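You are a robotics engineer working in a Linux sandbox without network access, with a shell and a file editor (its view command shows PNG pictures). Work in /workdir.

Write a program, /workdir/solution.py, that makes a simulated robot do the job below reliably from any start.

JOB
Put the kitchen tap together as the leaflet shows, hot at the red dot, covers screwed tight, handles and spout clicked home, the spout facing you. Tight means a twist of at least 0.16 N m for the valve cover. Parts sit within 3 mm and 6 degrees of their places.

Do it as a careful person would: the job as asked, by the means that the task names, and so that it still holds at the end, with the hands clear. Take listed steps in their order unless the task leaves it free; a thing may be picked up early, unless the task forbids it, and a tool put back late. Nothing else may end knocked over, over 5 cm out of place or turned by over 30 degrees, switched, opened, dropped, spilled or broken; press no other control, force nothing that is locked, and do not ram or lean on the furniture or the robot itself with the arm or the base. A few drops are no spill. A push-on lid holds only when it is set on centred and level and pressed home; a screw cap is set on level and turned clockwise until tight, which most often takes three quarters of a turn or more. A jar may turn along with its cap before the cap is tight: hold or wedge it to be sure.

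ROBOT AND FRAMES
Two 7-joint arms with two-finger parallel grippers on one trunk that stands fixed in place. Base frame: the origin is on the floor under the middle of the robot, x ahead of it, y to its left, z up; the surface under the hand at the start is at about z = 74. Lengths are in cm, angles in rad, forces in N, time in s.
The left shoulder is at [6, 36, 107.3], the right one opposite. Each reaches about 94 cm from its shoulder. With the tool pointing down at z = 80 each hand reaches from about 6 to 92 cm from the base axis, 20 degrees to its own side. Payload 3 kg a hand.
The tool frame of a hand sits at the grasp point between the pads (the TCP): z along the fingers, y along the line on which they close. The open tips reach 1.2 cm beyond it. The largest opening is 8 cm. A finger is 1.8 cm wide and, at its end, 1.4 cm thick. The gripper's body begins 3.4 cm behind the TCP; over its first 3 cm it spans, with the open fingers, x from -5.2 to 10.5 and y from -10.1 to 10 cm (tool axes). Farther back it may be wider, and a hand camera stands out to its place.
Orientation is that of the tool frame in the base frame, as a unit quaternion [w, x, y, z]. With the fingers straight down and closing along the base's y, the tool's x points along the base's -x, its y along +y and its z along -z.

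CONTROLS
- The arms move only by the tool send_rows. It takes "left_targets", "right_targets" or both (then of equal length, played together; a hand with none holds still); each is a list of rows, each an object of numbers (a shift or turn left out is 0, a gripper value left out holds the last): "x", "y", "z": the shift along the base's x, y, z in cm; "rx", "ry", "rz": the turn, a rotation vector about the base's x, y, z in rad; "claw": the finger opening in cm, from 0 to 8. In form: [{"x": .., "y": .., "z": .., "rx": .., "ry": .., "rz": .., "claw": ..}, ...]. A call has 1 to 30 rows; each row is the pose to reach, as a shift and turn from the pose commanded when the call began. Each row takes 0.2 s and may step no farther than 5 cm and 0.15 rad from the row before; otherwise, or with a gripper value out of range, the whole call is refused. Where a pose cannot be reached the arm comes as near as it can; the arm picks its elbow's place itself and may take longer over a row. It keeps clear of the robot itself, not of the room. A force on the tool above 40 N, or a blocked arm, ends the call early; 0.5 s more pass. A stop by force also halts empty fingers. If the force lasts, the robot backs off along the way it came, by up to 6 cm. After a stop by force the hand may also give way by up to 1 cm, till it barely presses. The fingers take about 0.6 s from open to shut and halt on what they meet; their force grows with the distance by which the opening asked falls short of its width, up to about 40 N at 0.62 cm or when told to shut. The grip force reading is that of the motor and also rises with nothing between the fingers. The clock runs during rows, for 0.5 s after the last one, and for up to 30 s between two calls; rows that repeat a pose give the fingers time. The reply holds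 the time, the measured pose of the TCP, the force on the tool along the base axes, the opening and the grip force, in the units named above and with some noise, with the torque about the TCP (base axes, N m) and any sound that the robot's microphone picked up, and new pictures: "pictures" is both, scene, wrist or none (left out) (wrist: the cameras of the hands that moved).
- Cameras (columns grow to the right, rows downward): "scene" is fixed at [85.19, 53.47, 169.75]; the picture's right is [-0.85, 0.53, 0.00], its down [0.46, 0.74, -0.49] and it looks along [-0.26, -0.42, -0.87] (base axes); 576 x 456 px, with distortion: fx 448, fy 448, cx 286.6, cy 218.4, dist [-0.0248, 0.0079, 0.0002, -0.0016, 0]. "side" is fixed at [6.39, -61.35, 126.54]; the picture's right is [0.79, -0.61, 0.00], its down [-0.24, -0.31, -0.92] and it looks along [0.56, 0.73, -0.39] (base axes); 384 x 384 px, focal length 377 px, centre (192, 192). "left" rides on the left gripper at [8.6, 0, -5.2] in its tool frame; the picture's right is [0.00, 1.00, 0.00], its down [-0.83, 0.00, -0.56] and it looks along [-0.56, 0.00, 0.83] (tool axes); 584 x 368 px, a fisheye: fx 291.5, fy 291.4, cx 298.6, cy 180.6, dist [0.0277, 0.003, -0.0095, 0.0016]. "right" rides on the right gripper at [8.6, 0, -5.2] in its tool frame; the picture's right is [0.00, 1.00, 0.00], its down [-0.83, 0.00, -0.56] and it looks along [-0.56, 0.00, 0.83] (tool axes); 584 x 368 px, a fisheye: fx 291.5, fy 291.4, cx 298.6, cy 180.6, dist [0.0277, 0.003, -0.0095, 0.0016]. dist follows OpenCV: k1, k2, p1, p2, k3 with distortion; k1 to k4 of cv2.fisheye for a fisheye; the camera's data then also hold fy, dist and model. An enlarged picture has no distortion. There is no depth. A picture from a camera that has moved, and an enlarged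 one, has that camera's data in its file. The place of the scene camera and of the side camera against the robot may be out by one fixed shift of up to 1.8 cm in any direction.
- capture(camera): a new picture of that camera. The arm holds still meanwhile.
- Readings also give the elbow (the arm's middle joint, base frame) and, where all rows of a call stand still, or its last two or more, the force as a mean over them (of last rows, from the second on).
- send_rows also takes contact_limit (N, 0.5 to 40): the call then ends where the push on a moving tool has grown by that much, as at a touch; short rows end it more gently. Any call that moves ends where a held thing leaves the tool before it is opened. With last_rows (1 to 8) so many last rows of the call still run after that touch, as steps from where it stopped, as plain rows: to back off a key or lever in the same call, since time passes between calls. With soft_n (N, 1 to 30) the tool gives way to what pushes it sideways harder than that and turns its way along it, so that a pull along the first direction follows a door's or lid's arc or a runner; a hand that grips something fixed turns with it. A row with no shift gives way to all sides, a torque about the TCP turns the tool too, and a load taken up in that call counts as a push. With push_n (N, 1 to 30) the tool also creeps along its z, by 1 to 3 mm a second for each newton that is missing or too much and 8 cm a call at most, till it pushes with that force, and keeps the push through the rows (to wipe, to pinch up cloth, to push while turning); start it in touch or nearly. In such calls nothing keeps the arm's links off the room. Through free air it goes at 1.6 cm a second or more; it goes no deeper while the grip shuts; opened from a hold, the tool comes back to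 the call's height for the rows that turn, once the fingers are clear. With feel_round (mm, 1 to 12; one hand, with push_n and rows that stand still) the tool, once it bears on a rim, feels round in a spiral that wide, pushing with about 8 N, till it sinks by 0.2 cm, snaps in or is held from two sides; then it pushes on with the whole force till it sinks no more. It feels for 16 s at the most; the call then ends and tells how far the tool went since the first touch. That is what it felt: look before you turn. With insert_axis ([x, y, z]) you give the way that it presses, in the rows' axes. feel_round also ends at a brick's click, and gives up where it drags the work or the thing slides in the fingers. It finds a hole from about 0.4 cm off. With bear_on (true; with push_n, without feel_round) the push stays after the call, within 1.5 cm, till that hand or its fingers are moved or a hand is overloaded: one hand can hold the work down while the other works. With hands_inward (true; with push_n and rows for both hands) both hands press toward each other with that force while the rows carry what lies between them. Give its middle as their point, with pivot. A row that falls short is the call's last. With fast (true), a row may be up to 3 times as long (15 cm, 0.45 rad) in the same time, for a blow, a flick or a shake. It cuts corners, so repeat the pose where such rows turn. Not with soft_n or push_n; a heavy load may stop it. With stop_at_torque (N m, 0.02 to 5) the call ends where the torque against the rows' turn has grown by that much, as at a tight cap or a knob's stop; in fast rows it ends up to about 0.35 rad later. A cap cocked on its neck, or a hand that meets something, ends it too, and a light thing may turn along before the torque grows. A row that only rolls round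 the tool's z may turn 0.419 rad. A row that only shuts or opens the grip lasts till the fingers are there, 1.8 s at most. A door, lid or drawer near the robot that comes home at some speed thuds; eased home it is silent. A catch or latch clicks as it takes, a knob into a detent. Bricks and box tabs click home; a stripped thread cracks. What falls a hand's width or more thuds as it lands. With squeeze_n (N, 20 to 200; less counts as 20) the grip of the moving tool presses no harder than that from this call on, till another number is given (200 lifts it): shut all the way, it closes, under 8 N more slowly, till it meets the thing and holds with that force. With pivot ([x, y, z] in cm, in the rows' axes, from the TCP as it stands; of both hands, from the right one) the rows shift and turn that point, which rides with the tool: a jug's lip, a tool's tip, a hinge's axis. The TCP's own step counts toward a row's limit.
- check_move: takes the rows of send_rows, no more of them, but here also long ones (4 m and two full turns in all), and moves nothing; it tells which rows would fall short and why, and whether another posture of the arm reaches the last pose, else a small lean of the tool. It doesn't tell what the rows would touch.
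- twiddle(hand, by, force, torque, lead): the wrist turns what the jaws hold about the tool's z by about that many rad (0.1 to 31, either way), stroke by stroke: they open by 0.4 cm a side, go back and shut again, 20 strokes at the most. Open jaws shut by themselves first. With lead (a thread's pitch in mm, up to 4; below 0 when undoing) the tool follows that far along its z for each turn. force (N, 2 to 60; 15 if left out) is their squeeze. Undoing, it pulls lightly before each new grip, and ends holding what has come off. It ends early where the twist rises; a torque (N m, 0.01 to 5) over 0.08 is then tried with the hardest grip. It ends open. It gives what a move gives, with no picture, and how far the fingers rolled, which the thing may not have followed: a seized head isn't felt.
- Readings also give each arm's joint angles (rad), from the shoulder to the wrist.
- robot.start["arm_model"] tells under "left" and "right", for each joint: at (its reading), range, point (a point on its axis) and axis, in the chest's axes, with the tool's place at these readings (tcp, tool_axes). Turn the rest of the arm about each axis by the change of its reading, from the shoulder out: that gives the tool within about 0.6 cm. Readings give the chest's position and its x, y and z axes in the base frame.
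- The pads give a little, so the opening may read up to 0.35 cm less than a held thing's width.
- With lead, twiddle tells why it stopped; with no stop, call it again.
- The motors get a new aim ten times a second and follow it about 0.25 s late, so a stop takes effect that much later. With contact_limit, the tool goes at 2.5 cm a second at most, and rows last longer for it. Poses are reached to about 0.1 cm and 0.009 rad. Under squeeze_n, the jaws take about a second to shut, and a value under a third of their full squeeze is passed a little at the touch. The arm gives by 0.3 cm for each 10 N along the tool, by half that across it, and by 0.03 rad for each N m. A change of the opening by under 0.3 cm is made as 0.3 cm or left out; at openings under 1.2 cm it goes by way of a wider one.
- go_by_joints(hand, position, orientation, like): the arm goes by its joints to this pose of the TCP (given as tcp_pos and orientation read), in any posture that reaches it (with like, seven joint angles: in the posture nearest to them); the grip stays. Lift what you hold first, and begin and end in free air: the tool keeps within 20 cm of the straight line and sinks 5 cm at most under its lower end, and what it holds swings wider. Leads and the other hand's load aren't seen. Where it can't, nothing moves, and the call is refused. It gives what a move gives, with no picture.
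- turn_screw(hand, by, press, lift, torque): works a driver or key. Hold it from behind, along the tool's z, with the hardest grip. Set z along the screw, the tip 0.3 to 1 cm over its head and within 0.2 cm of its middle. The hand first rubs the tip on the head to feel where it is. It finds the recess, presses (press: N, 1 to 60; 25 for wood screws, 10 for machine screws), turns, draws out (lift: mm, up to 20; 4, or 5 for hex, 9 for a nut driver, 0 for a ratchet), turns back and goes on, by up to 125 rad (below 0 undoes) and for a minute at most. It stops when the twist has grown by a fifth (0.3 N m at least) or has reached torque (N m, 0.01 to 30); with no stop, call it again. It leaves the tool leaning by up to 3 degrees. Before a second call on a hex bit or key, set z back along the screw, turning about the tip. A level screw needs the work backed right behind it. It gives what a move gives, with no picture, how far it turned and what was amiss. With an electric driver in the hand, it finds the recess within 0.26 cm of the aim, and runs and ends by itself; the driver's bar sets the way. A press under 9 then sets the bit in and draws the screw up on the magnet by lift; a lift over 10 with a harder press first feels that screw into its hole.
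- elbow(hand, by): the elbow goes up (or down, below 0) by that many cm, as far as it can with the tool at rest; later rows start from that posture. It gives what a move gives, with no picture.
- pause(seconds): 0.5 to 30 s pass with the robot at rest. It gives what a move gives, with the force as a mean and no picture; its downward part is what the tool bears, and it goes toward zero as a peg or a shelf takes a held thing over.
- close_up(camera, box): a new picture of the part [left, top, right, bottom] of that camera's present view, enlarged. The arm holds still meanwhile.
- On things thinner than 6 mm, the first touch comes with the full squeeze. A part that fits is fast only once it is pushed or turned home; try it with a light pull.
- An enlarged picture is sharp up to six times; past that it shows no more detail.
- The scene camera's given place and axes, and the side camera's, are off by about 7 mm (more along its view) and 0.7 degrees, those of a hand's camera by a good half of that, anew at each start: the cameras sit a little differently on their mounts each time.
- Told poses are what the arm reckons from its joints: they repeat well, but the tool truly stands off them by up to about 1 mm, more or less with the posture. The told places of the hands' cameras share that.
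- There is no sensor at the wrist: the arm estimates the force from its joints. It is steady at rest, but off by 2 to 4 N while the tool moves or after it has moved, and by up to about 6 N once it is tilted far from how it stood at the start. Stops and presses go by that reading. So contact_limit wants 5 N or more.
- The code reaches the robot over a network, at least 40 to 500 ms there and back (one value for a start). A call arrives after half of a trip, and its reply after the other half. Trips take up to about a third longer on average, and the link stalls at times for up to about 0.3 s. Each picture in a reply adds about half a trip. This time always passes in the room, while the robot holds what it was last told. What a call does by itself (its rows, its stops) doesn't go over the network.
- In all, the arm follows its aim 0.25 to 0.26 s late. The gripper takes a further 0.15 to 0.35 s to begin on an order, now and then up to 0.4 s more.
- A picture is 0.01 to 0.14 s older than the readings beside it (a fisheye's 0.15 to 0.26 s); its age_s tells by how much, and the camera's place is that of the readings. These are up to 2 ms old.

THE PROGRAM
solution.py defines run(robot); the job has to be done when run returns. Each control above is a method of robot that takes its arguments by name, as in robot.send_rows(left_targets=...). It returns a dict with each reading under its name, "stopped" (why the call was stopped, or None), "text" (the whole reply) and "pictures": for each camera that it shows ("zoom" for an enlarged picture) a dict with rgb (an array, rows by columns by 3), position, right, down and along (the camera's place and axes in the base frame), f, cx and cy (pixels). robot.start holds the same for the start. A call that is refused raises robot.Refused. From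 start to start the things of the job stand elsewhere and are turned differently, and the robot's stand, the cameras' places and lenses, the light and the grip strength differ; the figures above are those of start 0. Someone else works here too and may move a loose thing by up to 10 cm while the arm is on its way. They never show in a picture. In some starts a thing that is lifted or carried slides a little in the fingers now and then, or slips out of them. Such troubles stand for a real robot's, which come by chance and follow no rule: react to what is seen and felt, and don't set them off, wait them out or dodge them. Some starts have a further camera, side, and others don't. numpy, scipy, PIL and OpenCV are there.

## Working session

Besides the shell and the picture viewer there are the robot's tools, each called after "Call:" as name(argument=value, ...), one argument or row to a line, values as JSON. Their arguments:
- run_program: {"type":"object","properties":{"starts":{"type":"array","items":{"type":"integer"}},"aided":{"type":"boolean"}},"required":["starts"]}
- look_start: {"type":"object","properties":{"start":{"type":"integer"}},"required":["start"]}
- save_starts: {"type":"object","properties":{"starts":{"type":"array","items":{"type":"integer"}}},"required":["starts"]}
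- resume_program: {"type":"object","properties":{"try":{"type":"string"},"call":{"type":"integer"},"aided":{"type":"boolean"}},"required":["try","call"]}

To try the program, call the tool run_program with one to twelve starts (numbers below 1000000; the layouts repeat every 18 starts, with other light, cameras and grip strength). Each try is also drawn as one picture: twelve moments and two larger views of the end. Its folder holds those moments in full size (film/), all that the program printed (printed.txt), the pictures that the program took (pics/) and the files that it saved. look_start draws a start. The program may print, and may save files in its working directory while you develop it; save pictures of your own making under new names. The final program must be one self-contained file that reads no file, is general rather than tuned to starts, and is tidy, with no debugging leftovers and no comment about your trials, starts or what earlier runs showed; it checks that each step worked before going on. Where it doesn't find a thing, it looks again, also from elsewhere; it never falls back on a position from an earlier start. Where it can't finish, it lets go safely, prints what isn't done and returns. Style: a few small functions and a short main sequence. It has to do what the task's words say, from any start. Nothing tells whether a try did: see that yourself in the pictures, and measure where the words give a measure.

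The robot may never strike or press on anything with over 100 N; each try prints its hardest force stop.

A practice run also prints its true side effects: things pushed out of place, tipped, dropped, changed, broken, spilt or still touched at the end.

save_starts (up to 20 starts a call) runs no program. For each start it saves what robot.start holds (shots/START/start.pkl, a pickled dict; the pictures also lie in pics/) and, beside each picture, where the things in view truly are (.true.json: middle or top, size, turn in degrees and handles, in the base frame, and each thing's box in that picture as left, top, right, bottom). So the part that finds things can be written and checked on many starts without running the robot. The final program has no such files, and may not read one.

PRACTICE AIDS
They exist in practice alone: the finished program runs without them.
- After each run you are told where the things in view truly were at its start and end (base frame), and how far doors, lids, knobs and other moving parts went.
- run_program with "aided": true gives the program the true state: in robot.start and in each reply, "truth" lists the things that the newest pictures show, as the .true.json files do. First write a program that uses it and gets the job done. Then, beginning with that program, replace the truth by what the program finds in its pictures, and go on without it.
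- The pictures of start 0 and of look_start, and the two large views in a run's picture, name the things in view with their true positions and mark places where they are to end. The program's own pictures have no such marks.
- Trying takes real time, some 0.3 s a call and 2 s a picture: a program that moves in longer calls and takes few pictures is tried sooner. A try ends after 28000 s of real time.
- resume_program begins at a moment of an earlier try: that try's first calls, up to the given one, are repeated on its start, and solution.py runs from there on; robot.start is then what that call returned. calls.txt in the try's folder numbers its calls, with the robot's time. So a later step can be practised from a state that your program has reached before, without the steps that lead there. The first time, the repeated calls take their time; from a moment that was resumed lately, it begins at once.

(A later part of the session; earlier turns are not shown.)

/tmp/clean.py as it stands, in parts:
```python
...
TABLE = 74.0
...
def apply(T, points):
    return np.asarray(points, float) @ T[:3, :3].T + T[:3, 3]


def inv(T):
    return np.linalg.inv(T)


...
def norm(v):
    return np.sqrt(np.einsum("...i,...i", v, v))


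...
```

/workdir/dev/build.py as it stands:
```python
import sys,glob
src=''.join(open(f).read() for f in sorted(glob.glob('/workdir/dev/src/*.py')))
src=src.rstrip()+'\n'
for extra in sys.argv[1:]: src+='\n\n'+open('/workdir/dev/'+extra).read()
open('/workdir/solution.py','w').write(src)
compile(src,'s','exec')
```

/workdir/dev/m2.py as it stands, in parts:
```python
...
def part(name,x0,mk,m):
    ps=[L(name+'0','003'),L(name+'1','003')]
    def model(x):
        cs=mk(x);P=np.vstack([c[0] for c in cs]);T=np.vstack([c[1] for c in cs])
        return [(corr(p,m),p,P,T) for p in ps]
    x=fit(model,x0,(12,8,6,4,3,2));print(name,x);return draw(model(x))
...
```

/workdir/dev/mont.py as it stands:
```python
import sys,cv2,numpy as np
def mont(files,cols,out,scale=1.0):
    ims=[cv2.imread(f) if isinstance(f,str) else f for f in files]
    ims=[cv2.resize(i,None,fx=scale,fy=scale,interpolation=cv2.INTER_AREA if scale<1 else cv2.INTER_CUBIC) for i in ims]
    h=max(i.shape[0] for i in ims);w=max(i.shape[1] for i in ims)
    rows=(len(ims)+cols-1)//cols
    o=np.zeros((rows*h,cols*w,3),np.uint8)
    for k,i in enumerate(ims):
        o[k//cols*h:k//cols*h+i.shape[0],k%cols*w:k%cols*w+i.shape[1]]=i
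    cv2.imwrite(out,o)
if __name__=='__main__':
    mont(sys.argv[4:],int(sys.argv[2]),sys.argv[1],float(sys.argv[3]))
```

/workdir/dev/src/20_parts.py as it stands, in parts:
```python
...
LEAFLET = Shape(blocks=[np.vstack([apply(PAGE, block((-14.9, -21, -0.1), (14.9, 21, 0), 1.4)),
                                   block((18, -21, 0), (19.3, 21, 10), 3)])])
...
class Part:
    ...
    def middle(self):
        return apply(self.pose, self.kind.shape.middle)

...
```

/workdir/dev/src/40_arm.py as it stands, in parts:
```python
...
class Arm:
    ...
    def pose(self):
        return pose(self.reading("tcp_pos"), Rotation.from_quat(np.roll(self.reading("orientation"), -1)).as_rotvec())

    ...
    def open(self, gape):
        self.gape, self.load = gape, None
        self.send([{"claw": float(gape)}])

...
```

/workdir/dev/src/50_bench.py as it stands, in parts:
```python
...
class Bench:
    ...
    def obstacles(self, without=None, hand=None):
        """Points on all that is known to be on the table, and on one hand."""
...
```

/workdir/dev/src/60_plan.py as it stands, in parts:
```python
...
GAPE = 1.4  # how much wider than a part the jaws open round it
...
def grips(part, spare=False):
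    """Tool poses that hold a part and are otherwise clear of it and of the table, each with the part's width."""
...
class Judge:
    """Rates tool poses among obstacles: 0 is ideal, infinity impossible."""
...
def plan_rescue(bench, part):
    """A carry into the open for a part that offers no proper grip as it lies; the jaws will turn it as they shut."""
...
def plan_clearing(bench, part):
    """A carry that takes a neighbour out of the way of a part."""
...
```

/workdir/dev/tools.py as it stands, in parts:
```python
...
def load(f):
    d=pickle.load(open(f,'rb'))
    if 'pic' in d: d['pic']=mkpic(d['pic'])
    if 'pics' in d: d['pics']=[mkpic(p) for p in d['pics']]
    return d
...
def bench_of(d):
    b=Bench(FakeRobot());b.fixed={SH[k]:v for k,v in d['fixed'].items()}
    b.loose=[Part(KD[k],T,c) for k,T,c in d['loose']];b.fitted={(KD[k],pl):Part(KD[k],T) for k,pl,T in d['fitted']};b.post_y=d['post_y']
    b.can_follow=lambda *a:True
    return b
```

View /workdir/dev/a.png

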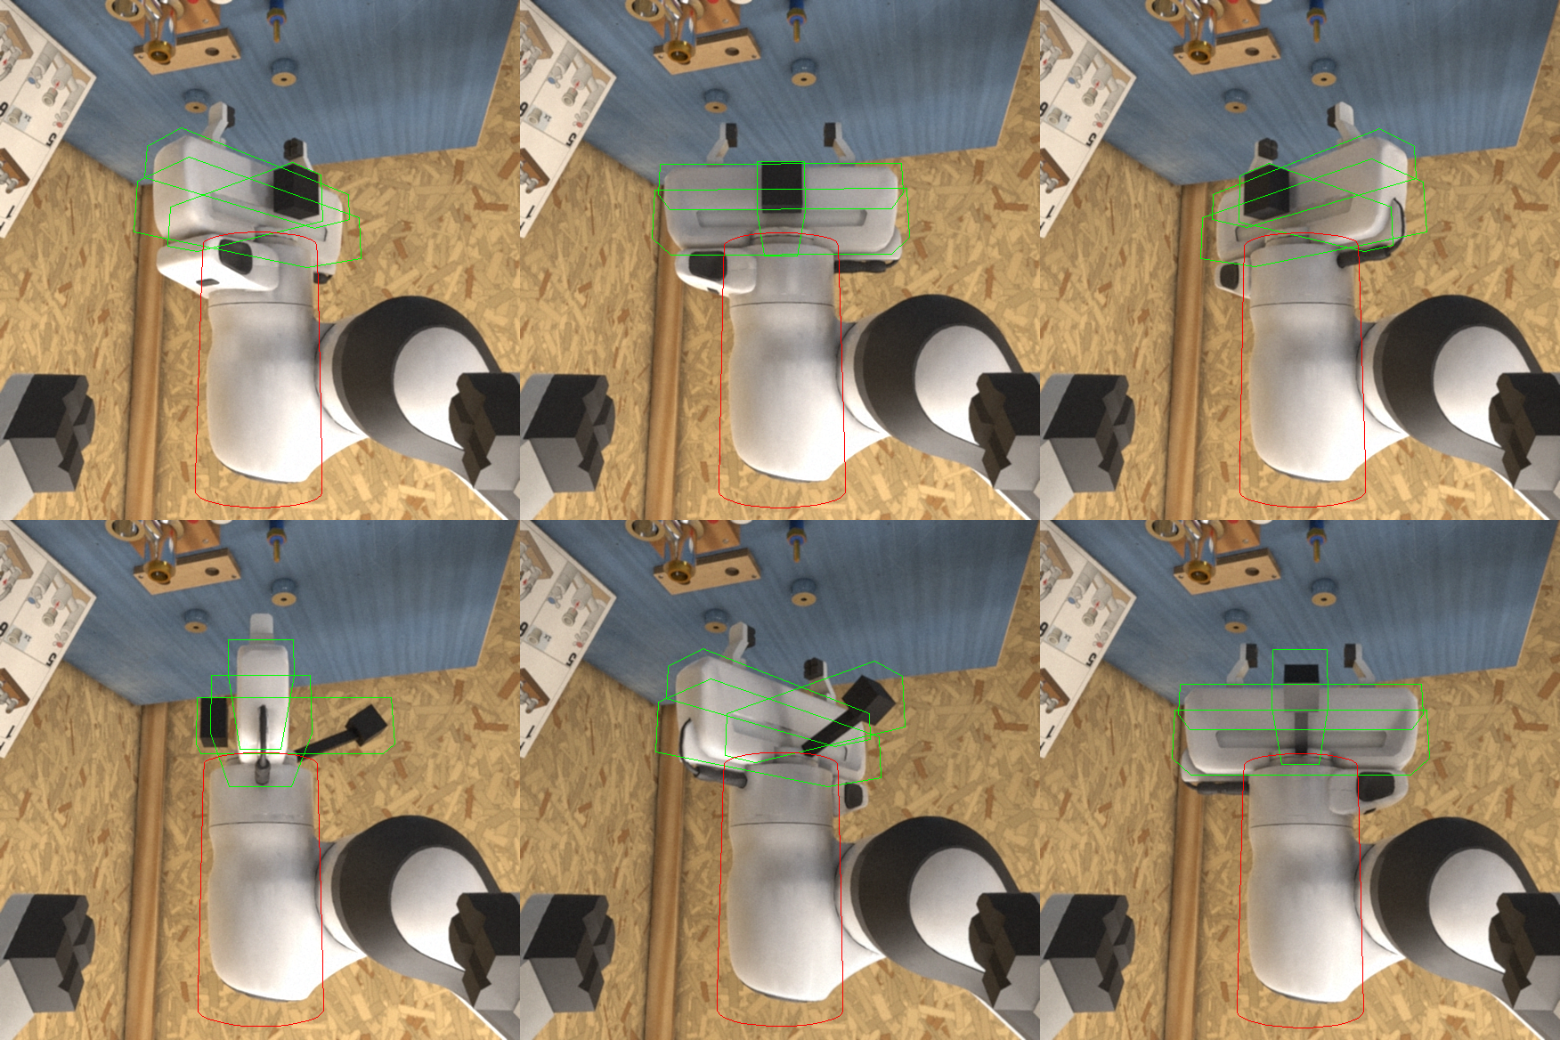

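```bash
cd /workdir/dev; cat > t39.py <<'E'
# displaced far parts: how many have no plan
from tools import *
import time
rng=np.random.default_rng(3)
files=sorted(glob.glob('/workdir/runs/068_*/*_plan.pkl')+glob.glob('/workdir/runs/054_*/*_plan.pkl'))
cases=[];seen=set()
for f in files:
    d=load(f)
    if not d['args'] or d['part'][0]=='spout': continue
    lay=int(f.split('start')[1].split('/')[0])%18;key=(lay,d['part'][0],*np.round(d['part'][1][:2,3]/3))
    loc=apply(inv(d['fixed']['TAP']),d['part'][1][:3,3])
    if key in seen or loc[0]<3 or abs(loc[1])>27 or d['part'][1][2,2]<.99: continue
    seen.add(key);n=0
    for _ in range(40):
        b=bench_of(d);part=[p for p in b.loose if np.allclose(p.pose,d['part'][1])][0]
        a=rng.uniform(0,6.283);r=rng.uniform(6,10)
        part.pose=pose((r*np.cos(a),r*np.sin(a),0))@part.pose
        cloud=b.obstacles(without=part);cloud=cloud[cloud[:,2]<TABLE+7]
        if norm(cloud[:,None,:2]-part.cloud[::3,:2]).min()<2.0 or abs(apply(inv(b.tap),part.middle)[:2]/(5.5,13)).max()<1: continue
        l=apply(inv(b.fixed[LEAFLET]),part.middle)
        if l[0]>-2 and abs(l[1])<22: continue
        cases.append((f,part.pose));n+=1
        if n==6: break
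pickle.dump(cases,open('far.pkl','wb'));print(len(cases))
E
python3 t39.py; cat > t40.py <<'E'
from tools import *
cases=pickle.load(open('far.pkl','rb'));k=int(sys.argv[1]);res={}
only=[int(a) for a in sys.argv[2:]]
for i,(f,T) in enumerate(cases):
    if (only and i not in only) or (not only and i%2!=k): continue
    d=load(f);b=bench_of(d);part=[p for p in b.loose if np.allclose(p.pose,d['part'][1])][0];part.pose=T
    j=Judge(b.obstacles(without=part))
    how='grip' if any(j(a,P,w+GAPE)<np.inf for P,w in grips(part,True) for a in b.arms) else 'rescue' if plan_rescue(b,part) else 'clear' if plan_clearing(b,part) else 'none'
    res[how]=res.get(how,0)+1
    if how!='grip' or only: print(i,how,f[14:26],part.kind.name,part.middle[:2].round(1),apply(inv(b.tap),part.middle)[:2].round(1),flush=True)
print(res)
E
(python3 t40.py 0 > o0.txt &  python3 t40.py 1 > o1.txt; wait); sort -n o0.txt o1.txt
```

```text
95
{'grip': 39, 'none': 6, 'rescue': 3}
{'grip': 41, 'none': 4, 'rescue': 2}
4 none 054_start100 bush [93.8 32.6] [29.4 23.6]
26 none 054_start94/ valve [88.5  2.8] [13.9  8.9]
27 none 054_start94/ valve [90.9 -7.1] [16.4 -1.1]
28 none 054_start94/ valve [88.9  1.4] [14.3  7.5]
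29 none 054_start94/ valve [90.   1.2] [15.4  7.3]
42 rescue 054_start97/ cover [94.5 43.3] [25.  34.3]
43 none 054_start97/ cover [96.7 42.7] [27.2 33.7]
44 none 054_start97/ cover [100.3  29.8] [30.8 20.8]
45 none 054_start97/ cover [98.2 41.7] [28.7 32.7]
46 none 054_start97/ cover [97.9 31.1] [28.4 22.1]
54 rescue 068_start101 bush [88.6 18.1] [14.1  9.2]
55 rescue 068_start101 bush [85.3 16. ] [10.8  7.1]
56 rescue 068_start101 bush [86.8 16.4] [12.3  7.4]
57 rescue 068_start101 bush [86.7 18.1] [12.2  9.1]
94 none 068_start109 bush [81.4 -1.3] [11.8  4.6]
```

```bash
cd /workdir; python3 dev/build.py; wc -l solution.py dev/src/*.py; awk 'length>120' solution.py | wc -l; python3 -m pyflakes solution.py 2>&1 | head; ls runs | tail -5
```

```text
  1631 solution.py
   191 dev/src/10_geometry.py
   139 dev/src/20_parts.py
   254 dev/src/30_vision.py
   190 dev/src/40_arm.py
   255 dev/src/50_bench.py
   209 dev/src/60_plan.py
   393 dev/src/70_steps.py
  3262 total
0
python3.13: No module named pyflakes
068_start109
068_start110
068_start111
068_start112
069_start0
```

```bash
cd /workdir/dev/src; cat 10_geometry.py 20_parts.py 40_arm.py
```

```text
"""Assemble the kitchen tap: valves, covers, handles, bush and spout, in the leaflet's order.

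Lengths are in cm. A pose is a 4 x 4 matrix. A part's frame has its origin at the foot and z along its axis;
the tap's frame lies on the table under the middle socket, with x pointing away from the robot.
"""
from copy import copy
from dataclasses import dataclass
from functools import cached_property
from itertools import product

import cv2
import numpy as np
from scipy.optimize import least_squares
from scipy.spatial.transform import Rotation

TABLE = 74.0
X, Y, Z = np.eye(3)


class Trouble(Exception):
    """A step did not work, but may do so at another try."""


class Missing(Exception):
    """A thing that the job needs is nowhere to be seen."""


# ---------------------------------------------------------------- poses

def pose(at=(0, 0, 0), turn=(0, 0, 0)):
    T = np.eye(4)
    T[:3, :3], T[:3, 3] = cv2.Rodrigues(np.array(turn, float))[0], at
    return T


def spin(angle):
    return pose(turn=angle * Z)


def raised(T, height):
    return pose(height * Z) @ T


def apply(T, points):
    return np.asarray(points, float) @ T[:3, :3].T + T[:3, 3]


def inv(T):
    return np.linalg.inv(T)


def rotvec(T):
    return Rotation.from_matrix(T[:3, :3]).as_rotvec()


def norm(v):
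    return np.sqrt(np.einsum("...i,...i", v, v))


def cross(u, v):
    return u[[1, 2, 0]] * v[[2, 0, 1]] - u[[2, 0, 1]] * v[[1, 2, 0]]


def unit(v):
    return v / np.maximum(norm(v), 1e-9)[..., None]


def angle(u, v):
    return np.arccos(np.clip(u @ v, -1, 1))


def bearing(v):
    return np.arctan2(v[1], v[0])


def wrap(a):
    return (a + np.pi) % (2 * np.pi) - np.pi


def turns(n):
    return np.arange(n) * 2 * np.pi / n


def distance_to_segment(points, a, b):
    along = np.clip((points - a) @ (b - a) / ((b - a) @ (b - a)), 0, 1)
    return norm(points - a - np.outer(along, b - a))


# ---------------------------------------------------------------- shapes

@dataclass
class Rod:
    """A cylinder from a to b, wider at b by flare. rims names the ends that show; sides, whether its flanks do."""
    a: np.ndarray
    b: np.ndarray
    r: float
    bore: float = 0.0
    flare: float = 0.0
    rims: str = "ab"
    sides: bool = True

    @property
    def ends(self):
        return {"a": (self.a, self.r), "b": (self.b, self.r + self.flare)}

    def ring(self, centre, r, step=0.2):
        axis = unit(self.b - self.a)
        u = unit(cross(axis, X if abs(axis[0]) < 0.9 else Y))
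        t = turns(max(8, int(2 * np.pi * r / step)))[:, None]
        out = np.cos(t) * u + np.sin(t) * cross(axis, u)
        return centre + r * out, np.cross(axis, out)

    def surface(self):
        shares = np.linspace(0, 1, int(norm(self.b - self.a)) + 2)
        return np.vstack([self.ring(self.a + s * (self.b - self.a), self.r + s * self.flare, 0.7)[0] for s in shares])

    def hides(self, points, eye):
        """Which of the points lie in or behind this rod."""
        length = norm(self.b - self.a)
        axis, p, d = (self.b - self.a) / length, points - self.a, unit(eye - points)
        pz, dz = p @ axis, d @ axis + 1e-9
        p, d = p - np.outer(pz, axis), d - np.outer(dz, axis)
        dd = (d * d).sum(1) + 1e-9
        middle = -(p * d).sum(1) / dd
        core = self.r + min(self.flare, 0) - 0.03
        half = np.sqrt(np.maximum(middle ** 2 - ((p * p).sum(1) - core ** 2) / dd, 0))
        ends = np.sort([(0.02 - pz) / dz, (length - 0.02 - pz) / dz], axis=0)
        return np.maximum(np.maximum(middle - half, ends[0]), 0) < np.minimum(middle + half, ends[1])


def upright(r, z0, z1, x=0.0, y=0.0, **looks):
    return Rod(np.array([x, y, z0]), np.array([x, y, z1]), r, **looks)


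def line(a, b, step=0.2):
    """Points and tangents from a to b."""
    n = max(1, round(norm(b - a) / step))
    return a + np.outer((np.arange(n) + 0.5) / n, b - a), np.tile(unit(b - a), (n, 1))


def polygon(corners):
    corners = np.array(corners, float)
    return list(zip(corners, np.roll(corners, 1, axis=0)))


def rectangle(x, y, z=0.0):
    return polygon([(-x, -y, z), (x, -y, z), (x, y, z), (-x, y, z)])


def block(low, high, step=1.0):
    """Points on the faces of a box."""
    grid = np.array(list(product(*(np.linspace(a, b, int((b - a) / step) + 2) for a, b in zip(low, high)))))
    return grid[np.any((grid == low) | (grid == high), axis=1)]


class Shape:
    """A rigid thing made of rods and convex blocks, with further straight edges."""

    def __init__(self, rods=(), edges=(), blocks=()):
        self.rods = list(rods)
        self.pieces = [rod.surface() for rod in rods] + list(blocks)
        self.cloud = np.vstack(self.pieces)
        self.middle = (self.cloud.min(0) + self.cloud.max(0)) / 2
        self.radius = norm(self.cloud - self.middle).max()
        self.creases = [line(a, b) for a, b in edges]
        for rod in rods:
            for centre, radius in map(rod.ends.get, rod.rims):
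                self.creases += [rod.ring(centre, r) for r in (radius, rod.bore) if r]

    def behind(self, rods):
        """The same thing, partly hidden by further rods."""
        shape = copy(self)
        shape.rods = self.rods + rods
        return shape

    def outline(self, T, eye):
        """Points and tangents, in the thing's frame, of the edges that an eye sees with the thing at T."""
        eye, pieces = apply(inv(T), eye), list(self.creases)
        for rod in self.rods:
            axis = unit(rod.b - rod.a)
            across = cross(axis, eye - rod.a)
            ratio = rod.r / max(norm(across), 1e-6)
            if rod.sides and ratio < 0.3:
                side, near = unit(across), cross(unit(across), axis)
                for shift in (ratio * near + sign * np.sqrt(1 - ratio ** 2) * side for sign in (1, -1)):
                    pieces.append(line(*(centre + radius * shift for centre, radius in rod.ends.values())))
        points, tangents = (np.vstack(column) for column in zip(*pieces))
        seen = ~np.any([rod.hides(points, eye) for rod in self.rods], axis=0)
        return points[seen], tangents[seen]


# ---------------------------------------------------------------- the things on the table

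POST_Y, DOT_X, BOARD_TOP = 7.5, -4.1, 3.8
PLAIN = dict(rims="", sides=False)


def post(y):
    return [upright(1.9, 4.6, 9.8, y=y, rims="b", sides=False), upright(1.36, 9.8, 10.6, y=y, bore=1.03, rims="b")]


def tap_shape():
    rods = SOCKET.rods + [Rod(6.3 * Z - POST_Y * Y, 6.3 * Z + POST_Y * Y, 1.2, **PLAIN)]
    for y in (POST_Y, -POST_Y):
        dot = upright(0.7, BOARD_TOP - 0.1, BOARD_TOP, DOT_X, y, rims="b", sides=False)
        rods += post(y) + [dot, upright(2.6, BOARD_TOP, 4.6, y=y, **PLAIN)]
    return Shape(rods, rectangle(5.5, 13, BOARD_TOP), [block((-5.5, -13, 0), (5.5, 13, BOARD_TOP))])


def valve_shape(body):
    rods = [upright(1.1, 2.1, 3.0, **PLAIN), upright(0.95, 3.0, 3.13, rims="b", sides=False),
            upright(0.39, 3.13, 4.0, rims=""), *STEM.rods]
    lower, upper = ([apply(spin(a), [1.3, 0, z]) for a in turns(6)] for z in (2.1, 3.0))
    if body:
        rods += [upright(0.85, 0, 0.14, rims="a", sides=False), upright(0.98, 0.14, 2.1, rims="")]
    return Shape(rods, polygon(lower) + polygon(upper) + list(zip(lower, upper)))


def handle_shape():
    rods = [upright(1.1, 0, 1.7, bore=0.46, rims="a"), upright(1.1, 1.7, 2.84, rims="b", sides=False),
            upright(0.92, 2.84, 3.2, rims="a", sides=False)]
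    for out in (X, Y, -X, -Y):
        root, neck, knob, tip = (2.25 * Z + r * out for r in (1.1, 1.94, 2.49, 2.9))
        rods += [Rod(root, neck, 0.36, rims=""), Rod(neck, knob, 0.36, flare=0.16, rims=""),
                 Rod(knob, tip, 0.52, flare=-0.22, rims="b")]
    return Shape(rods)


def round_the_bend(a):
    """Takes the top of the spout's straight part along its bend by an angle."""
    return pose((-6, 0, 13), -a * Y) @ pose((6, 0, -13))


def spout_shape():
    bend = [apply(round_the_bend(a), 13 * Z) for a in np.linspace(0, np.pi, 11)]
    rods = SPIGOT.rods + [upright(1.1, 4, 13, rims=""), upright(1.1, 11.9, 13, x=-12, rims=""),
                          upright(1.25, 10.4, 11.9, x=-12)]
    return Shape(rods + [Rod(a, b, 1.1, rims="") for a, b in zip(bend, bend[1:])])


POST = Shape(post(0))
STEM = Shape([upright(0.39, 4.0, 5.86, rims=""), upright(0.39, 5.86, 6.1, flare=-0.13, rims="b")])
SOCKET = Shape([upright(2.0, 4.6, 9.8, bore=1.4, rims="b", sides=False)])
SPIGOT = Shape([upright(1.0, 0.25, 2.8, rims="a"), upright(0.8, 0, 0.25, rims="a", sides=False), upright(1.25, 2.8, 4)])
VALVE_HEAD = valve_shape(body=False)
FLANGE = Shape([upright(1.7, 2, 2.9, bore=1.06, rims="b")])
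TAP = tap_shape()
RACK = Shape(blocks=[block((-7.6, -2.9, 0), (7.6, 2.9, 1.4))])
LEDGES = {RACK: list(product((-5, 0, 5), [0], [1.4])), TAP: list(product((-3, 3), range(-10, 11, 5), [BOARD_TOP]))}
PAGE = pose((6.75, 0, 13.25), -1.1 * Y)
LEAFLET = Shape(blocks=[np.vstack([apply(PAGE, block((-14.9, -21, -0.1), (14.9, 21, 0), 1.4)),
                                   block((18, -21, 0), (19.3, 21, 10), 3)])])


@dataclass(eq=False)
class Kind:
    """A kind of part, how it is held, and how it sits in the tap."""
    name: str
    shape: Shape
    alike: int            # in how many turns about its axis it looks the same
    grip: float           # height over its foot at which the pads bear on it
    lead: float           # how far that place lies ahead of the tool's centre
    width: float          # opening of the jaws on it
    seat: float           # height of its foot over the table when it is home
    depth: float          # how far it sinks from the first possible touch until it is home
    rests: tuple          # tilts and rolls in which it may rest on the table
    jaws: float = 0.0     # direction in which the jaws close on it
    bend: float = 0.0     # how far round its bend the jaws take it
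    spares: tuple = ()    # further heights, leads and widths at which it can be held
    marks: tuple = ()     # radii and heights of rings on which it is red or blue
    clicks: bool = False  # whether it clicks home, turned a set way
    clarity: float = 0.9  # how much of its outline shows in a picture

    def on_table(self, tilt, roll):
        """Poses in which it touches the table with a tilt and a roll, turned every way."""
        T = pose(turn=tilt * X) @ spin(roll)
        T = raised(T, TABLE - apply(T, self.shape.cloud)[:, 2].min())
        return [spin(a) @ T for a in turns(24)[:24 // self.alike if np.sin(tilt) < 0.1 else 24]]


STANDING, HEAD_DOWN = (0, 0), (np.pi, 0)
ON_ONE_SPOKE = (0.84, np.pi / 12), (0.84, -np.pi / 12)
VALVE = Kind("valve", valve_shape(body=True), alike=6, grip=2.6, lead=0.9, width=2.2, seat=8.47, depth=2.13,
             rests=(STANDING, (1.49, np.pi / 6)), spares=((5.2, 0.5, 0.8),), marks=((0.7, 3.13), (0.99, 1.0)))
COVER = Kind("cover", Shape([upright(1.9, 0, 1.3, bore=1.45, rims="a"), upright(1.9, 1.3, 2.6, bore=0.51, rims="b")]),
             alike=24, grip=1.7, lead=0.3, width=3.75, seat=9.8, depth=4.3, rests=(STANDING, (np.pi / 2, 0), HEAD_DOWN))
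HANDLE = Kind("handle", handle_shape(), alike=4, grip=2.25, lead=0.15, width=2.7, seat=13.0, depth=1.5, clicks=True,
              rests=(STANDING, (1.065, np.pi / 4), HEAD_DOWN, *ON_ONE_SPOKE), jaws=np.pi / 4,
              spares=((0.65, 0.3, 2.2),), marks=((0.6, 3.2),), clarity=0.6)
BUSH = Kind("bush", Shape([upright(1.35, 0, 2, bore=1.06, rims="a"), upright(1.7, 2, 2.9, bore=1.06)]), alike=24,
            grip=2.45, lead=0.65, width=3.3, seat=7.8, depth=2.0, rests=(STANDING, (1.4, 0), HEAD_DOWN),
            spares=((0.8, 0.55, 2.7),))
SPOUT = Kind("spout", spout_shape(), alike=1, grip=13.0, lead=0.0, width=2.2, seat=7.82, depth=2.8, clicks=True,
             rests=((np.pi / 2, 0), (np.pi / 2, np.pi)), bend=0.4, clarity=0.5)
STEPS = [(VALVE, "hot"), (VALVE, "cold"), (COVER, "hot"), (COVER, "cold"), (HANDLE, "hot"), (HANDLE, "cold"),
         (BUSH, "middle"), (SPOUT, "middle")]


@dataclass(eq=False)
class Part:
    kind: Kind
    pose: np.ndarray
    colour: str = ""
    fast: bool = False

    @property
    def middle(self):
        return apply(self.pose, self.kind.shape.middle)

    @property
    def cloud(self):
        return apply(self.pose, self.kind.shape.cloud)

    @property
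    def floor(self):
        """Height over the table of what it rests on."""
        return self.cloud[:, 2].min() - TABLE

    @property
    def tilt(self):
        return angle(self.pose[:3, 2], Z)

    def same_as(self, other):
        in_line = angle(self.pose[:3, 2], other.pose[:3, 2]) < 0.15
        return self.kind is other.kind and in_line and norm(self.middle - other.middle) < 0.6

    def overlaps(self, other):
        return norm(self.cloud[:, None] - other.cloud).min() < 0.6 and norm(self.cloud - other.middle).min() < 1.5


# ---------------------------------------------------------------- the arms

DOWN = pose(turn=np.pi * Y)                                      # tool pointing down, camera toward the robot
CAMERA = pose((8.6, 0, -5.2), -0.5966 * Y) @ spin(np.pi / 2)     # a hand's camera in its tool frame
BODY = [(-2.2, -10.1, -6, 2.2, 10.1, -3.4), (-3.3, -10.1, -10, 3.3, 10.1, -6),
        (-5.3, -1.8, -8.5, 11, 1.8, -4.5), (-4.8, -4.8, -29, 4.8, 4.8, -10)]
FOLDED, STRETCHED, WRIST_TURN = 25.0, 71.9, 2.86                 # from shoulder to wrist; last joint, to either side


def finger_boxes(opening):
    near = opening / 2
    sizes = ((near + 1.5, -0.6, 1.25), (near + 2.7, -3.4, -0.6))
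    return [(-0.9, y0, z0, 0.9, y1, z1) for far, z0, z1 in sizes for y0, y1 in ((near, far), (-far, -near))]


def distance_to_boxes(points, boxes):
    boxes = np.array(boxes)
    outside = np.maximum(boxes[:, :3] - points[:, None], points[:, None] - boxes[:, 3:])
    return norm(np.maximum(outside, 0)).min(initial=9)


def lowest(T, boxes):
    """Height over the table of the lowest corner of some boxes that ride with the tool."""
    return T[2, 3] - TABLE + (np.reshape(boxes, (-1, 2, 3)) * T[2, :3]).min(1).sum(1).min()


def viewpoint(point, distance, heading, slant):
    """Tool pose from which its camera looks at a point, slanting from straight down toward a heading."""
    return pose(point) @ spin(heading) @ pose(turn=(0.5966 - slant) * Y) @ DOWN @ pose(-apply(CAMERA, distance * Z))


def hover(T):
    """The pose, backed off from T, from which the hand's camera sees what lies at T."""
    return raised(T @ pose(-7 * Z), 2)


def rows_for(path, start):
    """The rows of a path; their turns run on past half a revolution."""
    rows, turn = [], np.zeros(3)
    for T in path:
        short = rotvec(T @ inv(start))
        turn = min(short, short - 2 * np.pi * unit(short), key=lambda other: norm(other - turn))
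        rows.append(dict(zip(("x", "y", "z", "rx", "ry", "rz"), map(float, np.r_[T[:3, 3] - start[:3, 3], turn]))))
    return rows


class Arm:
    """One arm with its gripper and camera. load is the part it holds, with its pose in the tool frame."""

    def __init__(self, robot, side):
        self.robot, self.side, self.sign = robot, side, 1 if side == "left" else -1
        self.shoulder, self.home = np.array([6, 36 * self.sign, 107.3]), [38, 50 * self.sign, 108]
        self.reply, self.lens = robot.start, robot.start["pictures"][side]
        self.mount, self.table_tint, self.load = np.eye(4), None, None
        self.gape, self.clicks = 8.0, 0

    def reading(self, name):
        return self.reply[f"{self.side}_{name}"]

    @property
    def pose(self):
        return pose(self.reading("tcp_pos"), Rotation.from_quat(np.roll(self.reading("orientation"), -1)).as_rotvec())

    def heading(self, point):
        return bearing(point - self.shoulder)

    def wrist(self, T):
        """The middle of the wrist, and the direction in which the forearm bulges there."""
        behind, z = apply(T, -20.7 * Z), T[:3, 2]
        bulge = unit(cross(self.shoulder - behind + 30 * Z, z))
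        return behind + 8.8 * cross(z, bulge), bulge

    def coordinates(self, T):
        """Position, tilt and turn of the tool; the turn is counted within the range of the last joint."""
        tilt = unit(cross(-Z, T[:3, 2])) * angle(-Z, T[:3, 2])
        middle = self.heading(apply(T, -20.7 * Z)) - 0.77 * self.sign
        return np.r_[T[:3, 3], tilt, middle + wrap(bearing((pose(turn=-tilt) @ T @ DOWN)[:, 0]) - middle)]

    def slack(self, T):
        """How far the arm is, at a pose, from the ends of its elbow's range (cm) and of its last joint (rad)."""
        twist = self.coordinates(T)[6] - self.heading(apply(T, -20.7 * Z)) + 0.77 * self.sign
        span = norm(self.wrist(T)[0] - self.shoulder)
        return min(STRETCHED - span, span - FOLDED), WRIST_TURN - abs(twist)

    def drawn_in(self, T):
        """The same pose, or one nearer to the shoulder at that height if the arm would be at full stretch."""
        out = self.wrist(T)[0] - self.shoulder
        beyond = norm(out[:2]) - np.sqrt((STRETCHED - 1.5) ** 2 - out[2] ** 2)
        return pose(-max(beyond, 0) * unit(out * (1, 1, 0))) @ T

    def reaches(self, T):
        stretch, twist = self.slack(T)
        return stretch > 0.6 and twist > 0.15

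    def clearance(self, T, cloud, opening, load=None):
        """Least distance from the hand, the forearm and the load to the obstacles; the fingers may near the table."""
        local, (wrist, bulge) = apply(inv(T), cloud), self.wrist(T)
        near_body = local[(local[:, 2] < -0.2) & (np.abs(local[:, 0]) < 14.2) & (np.abs(local[:, 1]) < 13.3)]
        gaps = [distance_to_boxes(near_body, BODY), lowest(T, BODY),
                distance_to_boxes(local[norm(local) < 10.5], finger_boxes(opening))]
        forearm = wrist + 20 * unit(self.shoulder + 30 * Z - wrist)
        for end in (wrist, wrist + 8.5 * bulge):
            high = cloud[cloud[:, 2] > end[2] - 11]
            gaps += [end[2] - TABLE - 7, distance_to_segment(high, end, forearm).min(initial=20) - 7]
        if load:
            boxes = [np.r_[piece.min(0), piece.max(0)] for piece in load.kind.shape.pieces]
            local = apply(inv(load.pose), local)
            near = norm(local - load.kind.shape.middle) < load.kind.shape.radius + 4
            gaps += [distance_to_boxes(local[near], boxes), lowest(T @ load.pose, boxes)]
        return min(gaps)

    def route(self, stops, step=4.0, turn=0.13):
        """Poses in short steps through the stops, turning the way that the wrist can."""
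        path, stops = [], [self.coordinates(T) for T in stops]
        for a, b in zip(stops, stops[1:]):
            n = np.ceil(max(norm(b[:3] - a[:3]) / step, np.hypot(norm(b[3:6] - a[3:6]), b[6] - a[6]) / turn))
            path += [pose(c[:3], c[3:6]) @ spin(c[6]) @ DOWN for c in np.linspace(a, b, int(n) + 1)[1:]]
        return path

    def can_follow(self, stops):
        path = self.route([self.pose] + stops, step=30, turn=0.8)[:30]
        try:
            answer = self.robot.check_move(**{f"{self.side}_targets": rows_for(path, self.pose)})
        except self.robot.Refused:
            return True
        return f"{self.side} hand would fall short" not in answer

    def send(self, rows, **options):
        """Play rows; returns why the call was stopped, if it was."""
        self.reply = self.robot.send_rows(**{f"{self.side}_targets": rows}, **options)
        self.clicks += "snap" in self.reply["text"]
        if self.load and ("left the tool" in (self.reply["stopped"] or "") or self.reading("opening") < 0.4):
            name, self.load = self.load.kind.name, None
            raise Trouble(f"the {name} slipped out of the fingers")
        return self.reply["stopped"]

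    def follow(self, path, **options):
        for i in range(0, len(path), 20):
            stopped = self.send(rows_for(path[i:i + 20], self.pose), **options)
            if stopped:
                return stopped
        return None

    def move(self, *stops, step=4.0, **options):
        """Move through free air and come to rest."""
        stopped = self.follow(self.route([self.pose, *stops], step) + [stops[-1]] * 2, **options)
        if stopped or norm(self.pose[:3, 3] - stops[-1][:3, 3]) > 1:
            raise Trouble(f"the {self.side} arm {'met something' if stopped else 'fell short'}")

    def back_off(self):
        """Draw the hand up and back, as far as it will go."""
        self.follow(self.route([self.pose, raised(self.pose, 3), hover(self.pose)], step=1.5))

    def lift_elbow(self):
        """Bring the elbow back up if it has swung out to a side, where it could meet a wall."""
        sideways = unit(cross(Z, self.wrist(self.pose)[0] - self.shoulder))
        if abs((self.reading("elbow") - self.shoulder) @ sideways) > 9:
            self.reply = self.robot.elbow(hand=self.side, by=30)

    def untwist(self):
        """Bring the arm back to its usual posture if its wrist has flipped over."""
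        if abs(self.reading("joint angles")[4]) > 2.2:
            self.back_off()
            self.reply = self.robot.go_by_joints(hand=self.side, position=self.home, orientation=[0, 0, 1, 0],
                                                 like=list(self.robot.start[f"{self.side}_joint angles"]))

    def open(self, gape):
        self.gape, self.load = gape, None
        self.send([{"claw": float(gape)}])

    def shut(self):
        """Shut the jaws, a second time if a stop by force has halted them."""
        if self.send([{"claw": 0.0}]):
            self.send([{"claw": 0.0}])

    def capture(self):
        return Picture(self.robot.capture(camera=self.side)["pictures"][self.side], self.mount)

    def look(self, point, radius):
        """An enlarged picture of a ball round a point."""
        view = Picture(self.lens)
        view.pose = self.pose @ CAMERA @ self.mount
        centre, half = view.project(point), max(radius * view.scale(point), 24)
        low, high = (np.clip(centre + d, 0, view.rgb.shape[1::-1]).astype(int) for d in (-half, half))
        if (high - low).min() < 12:
            raise Trouble(f"the {self.side} camera cannot see the place")
        reply = self.robot.close_up(camera=self.side, box=[*map(int, low), *map(int, high)])
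        return Picture(reply["pictures"]["zoom"], self.mount)
```

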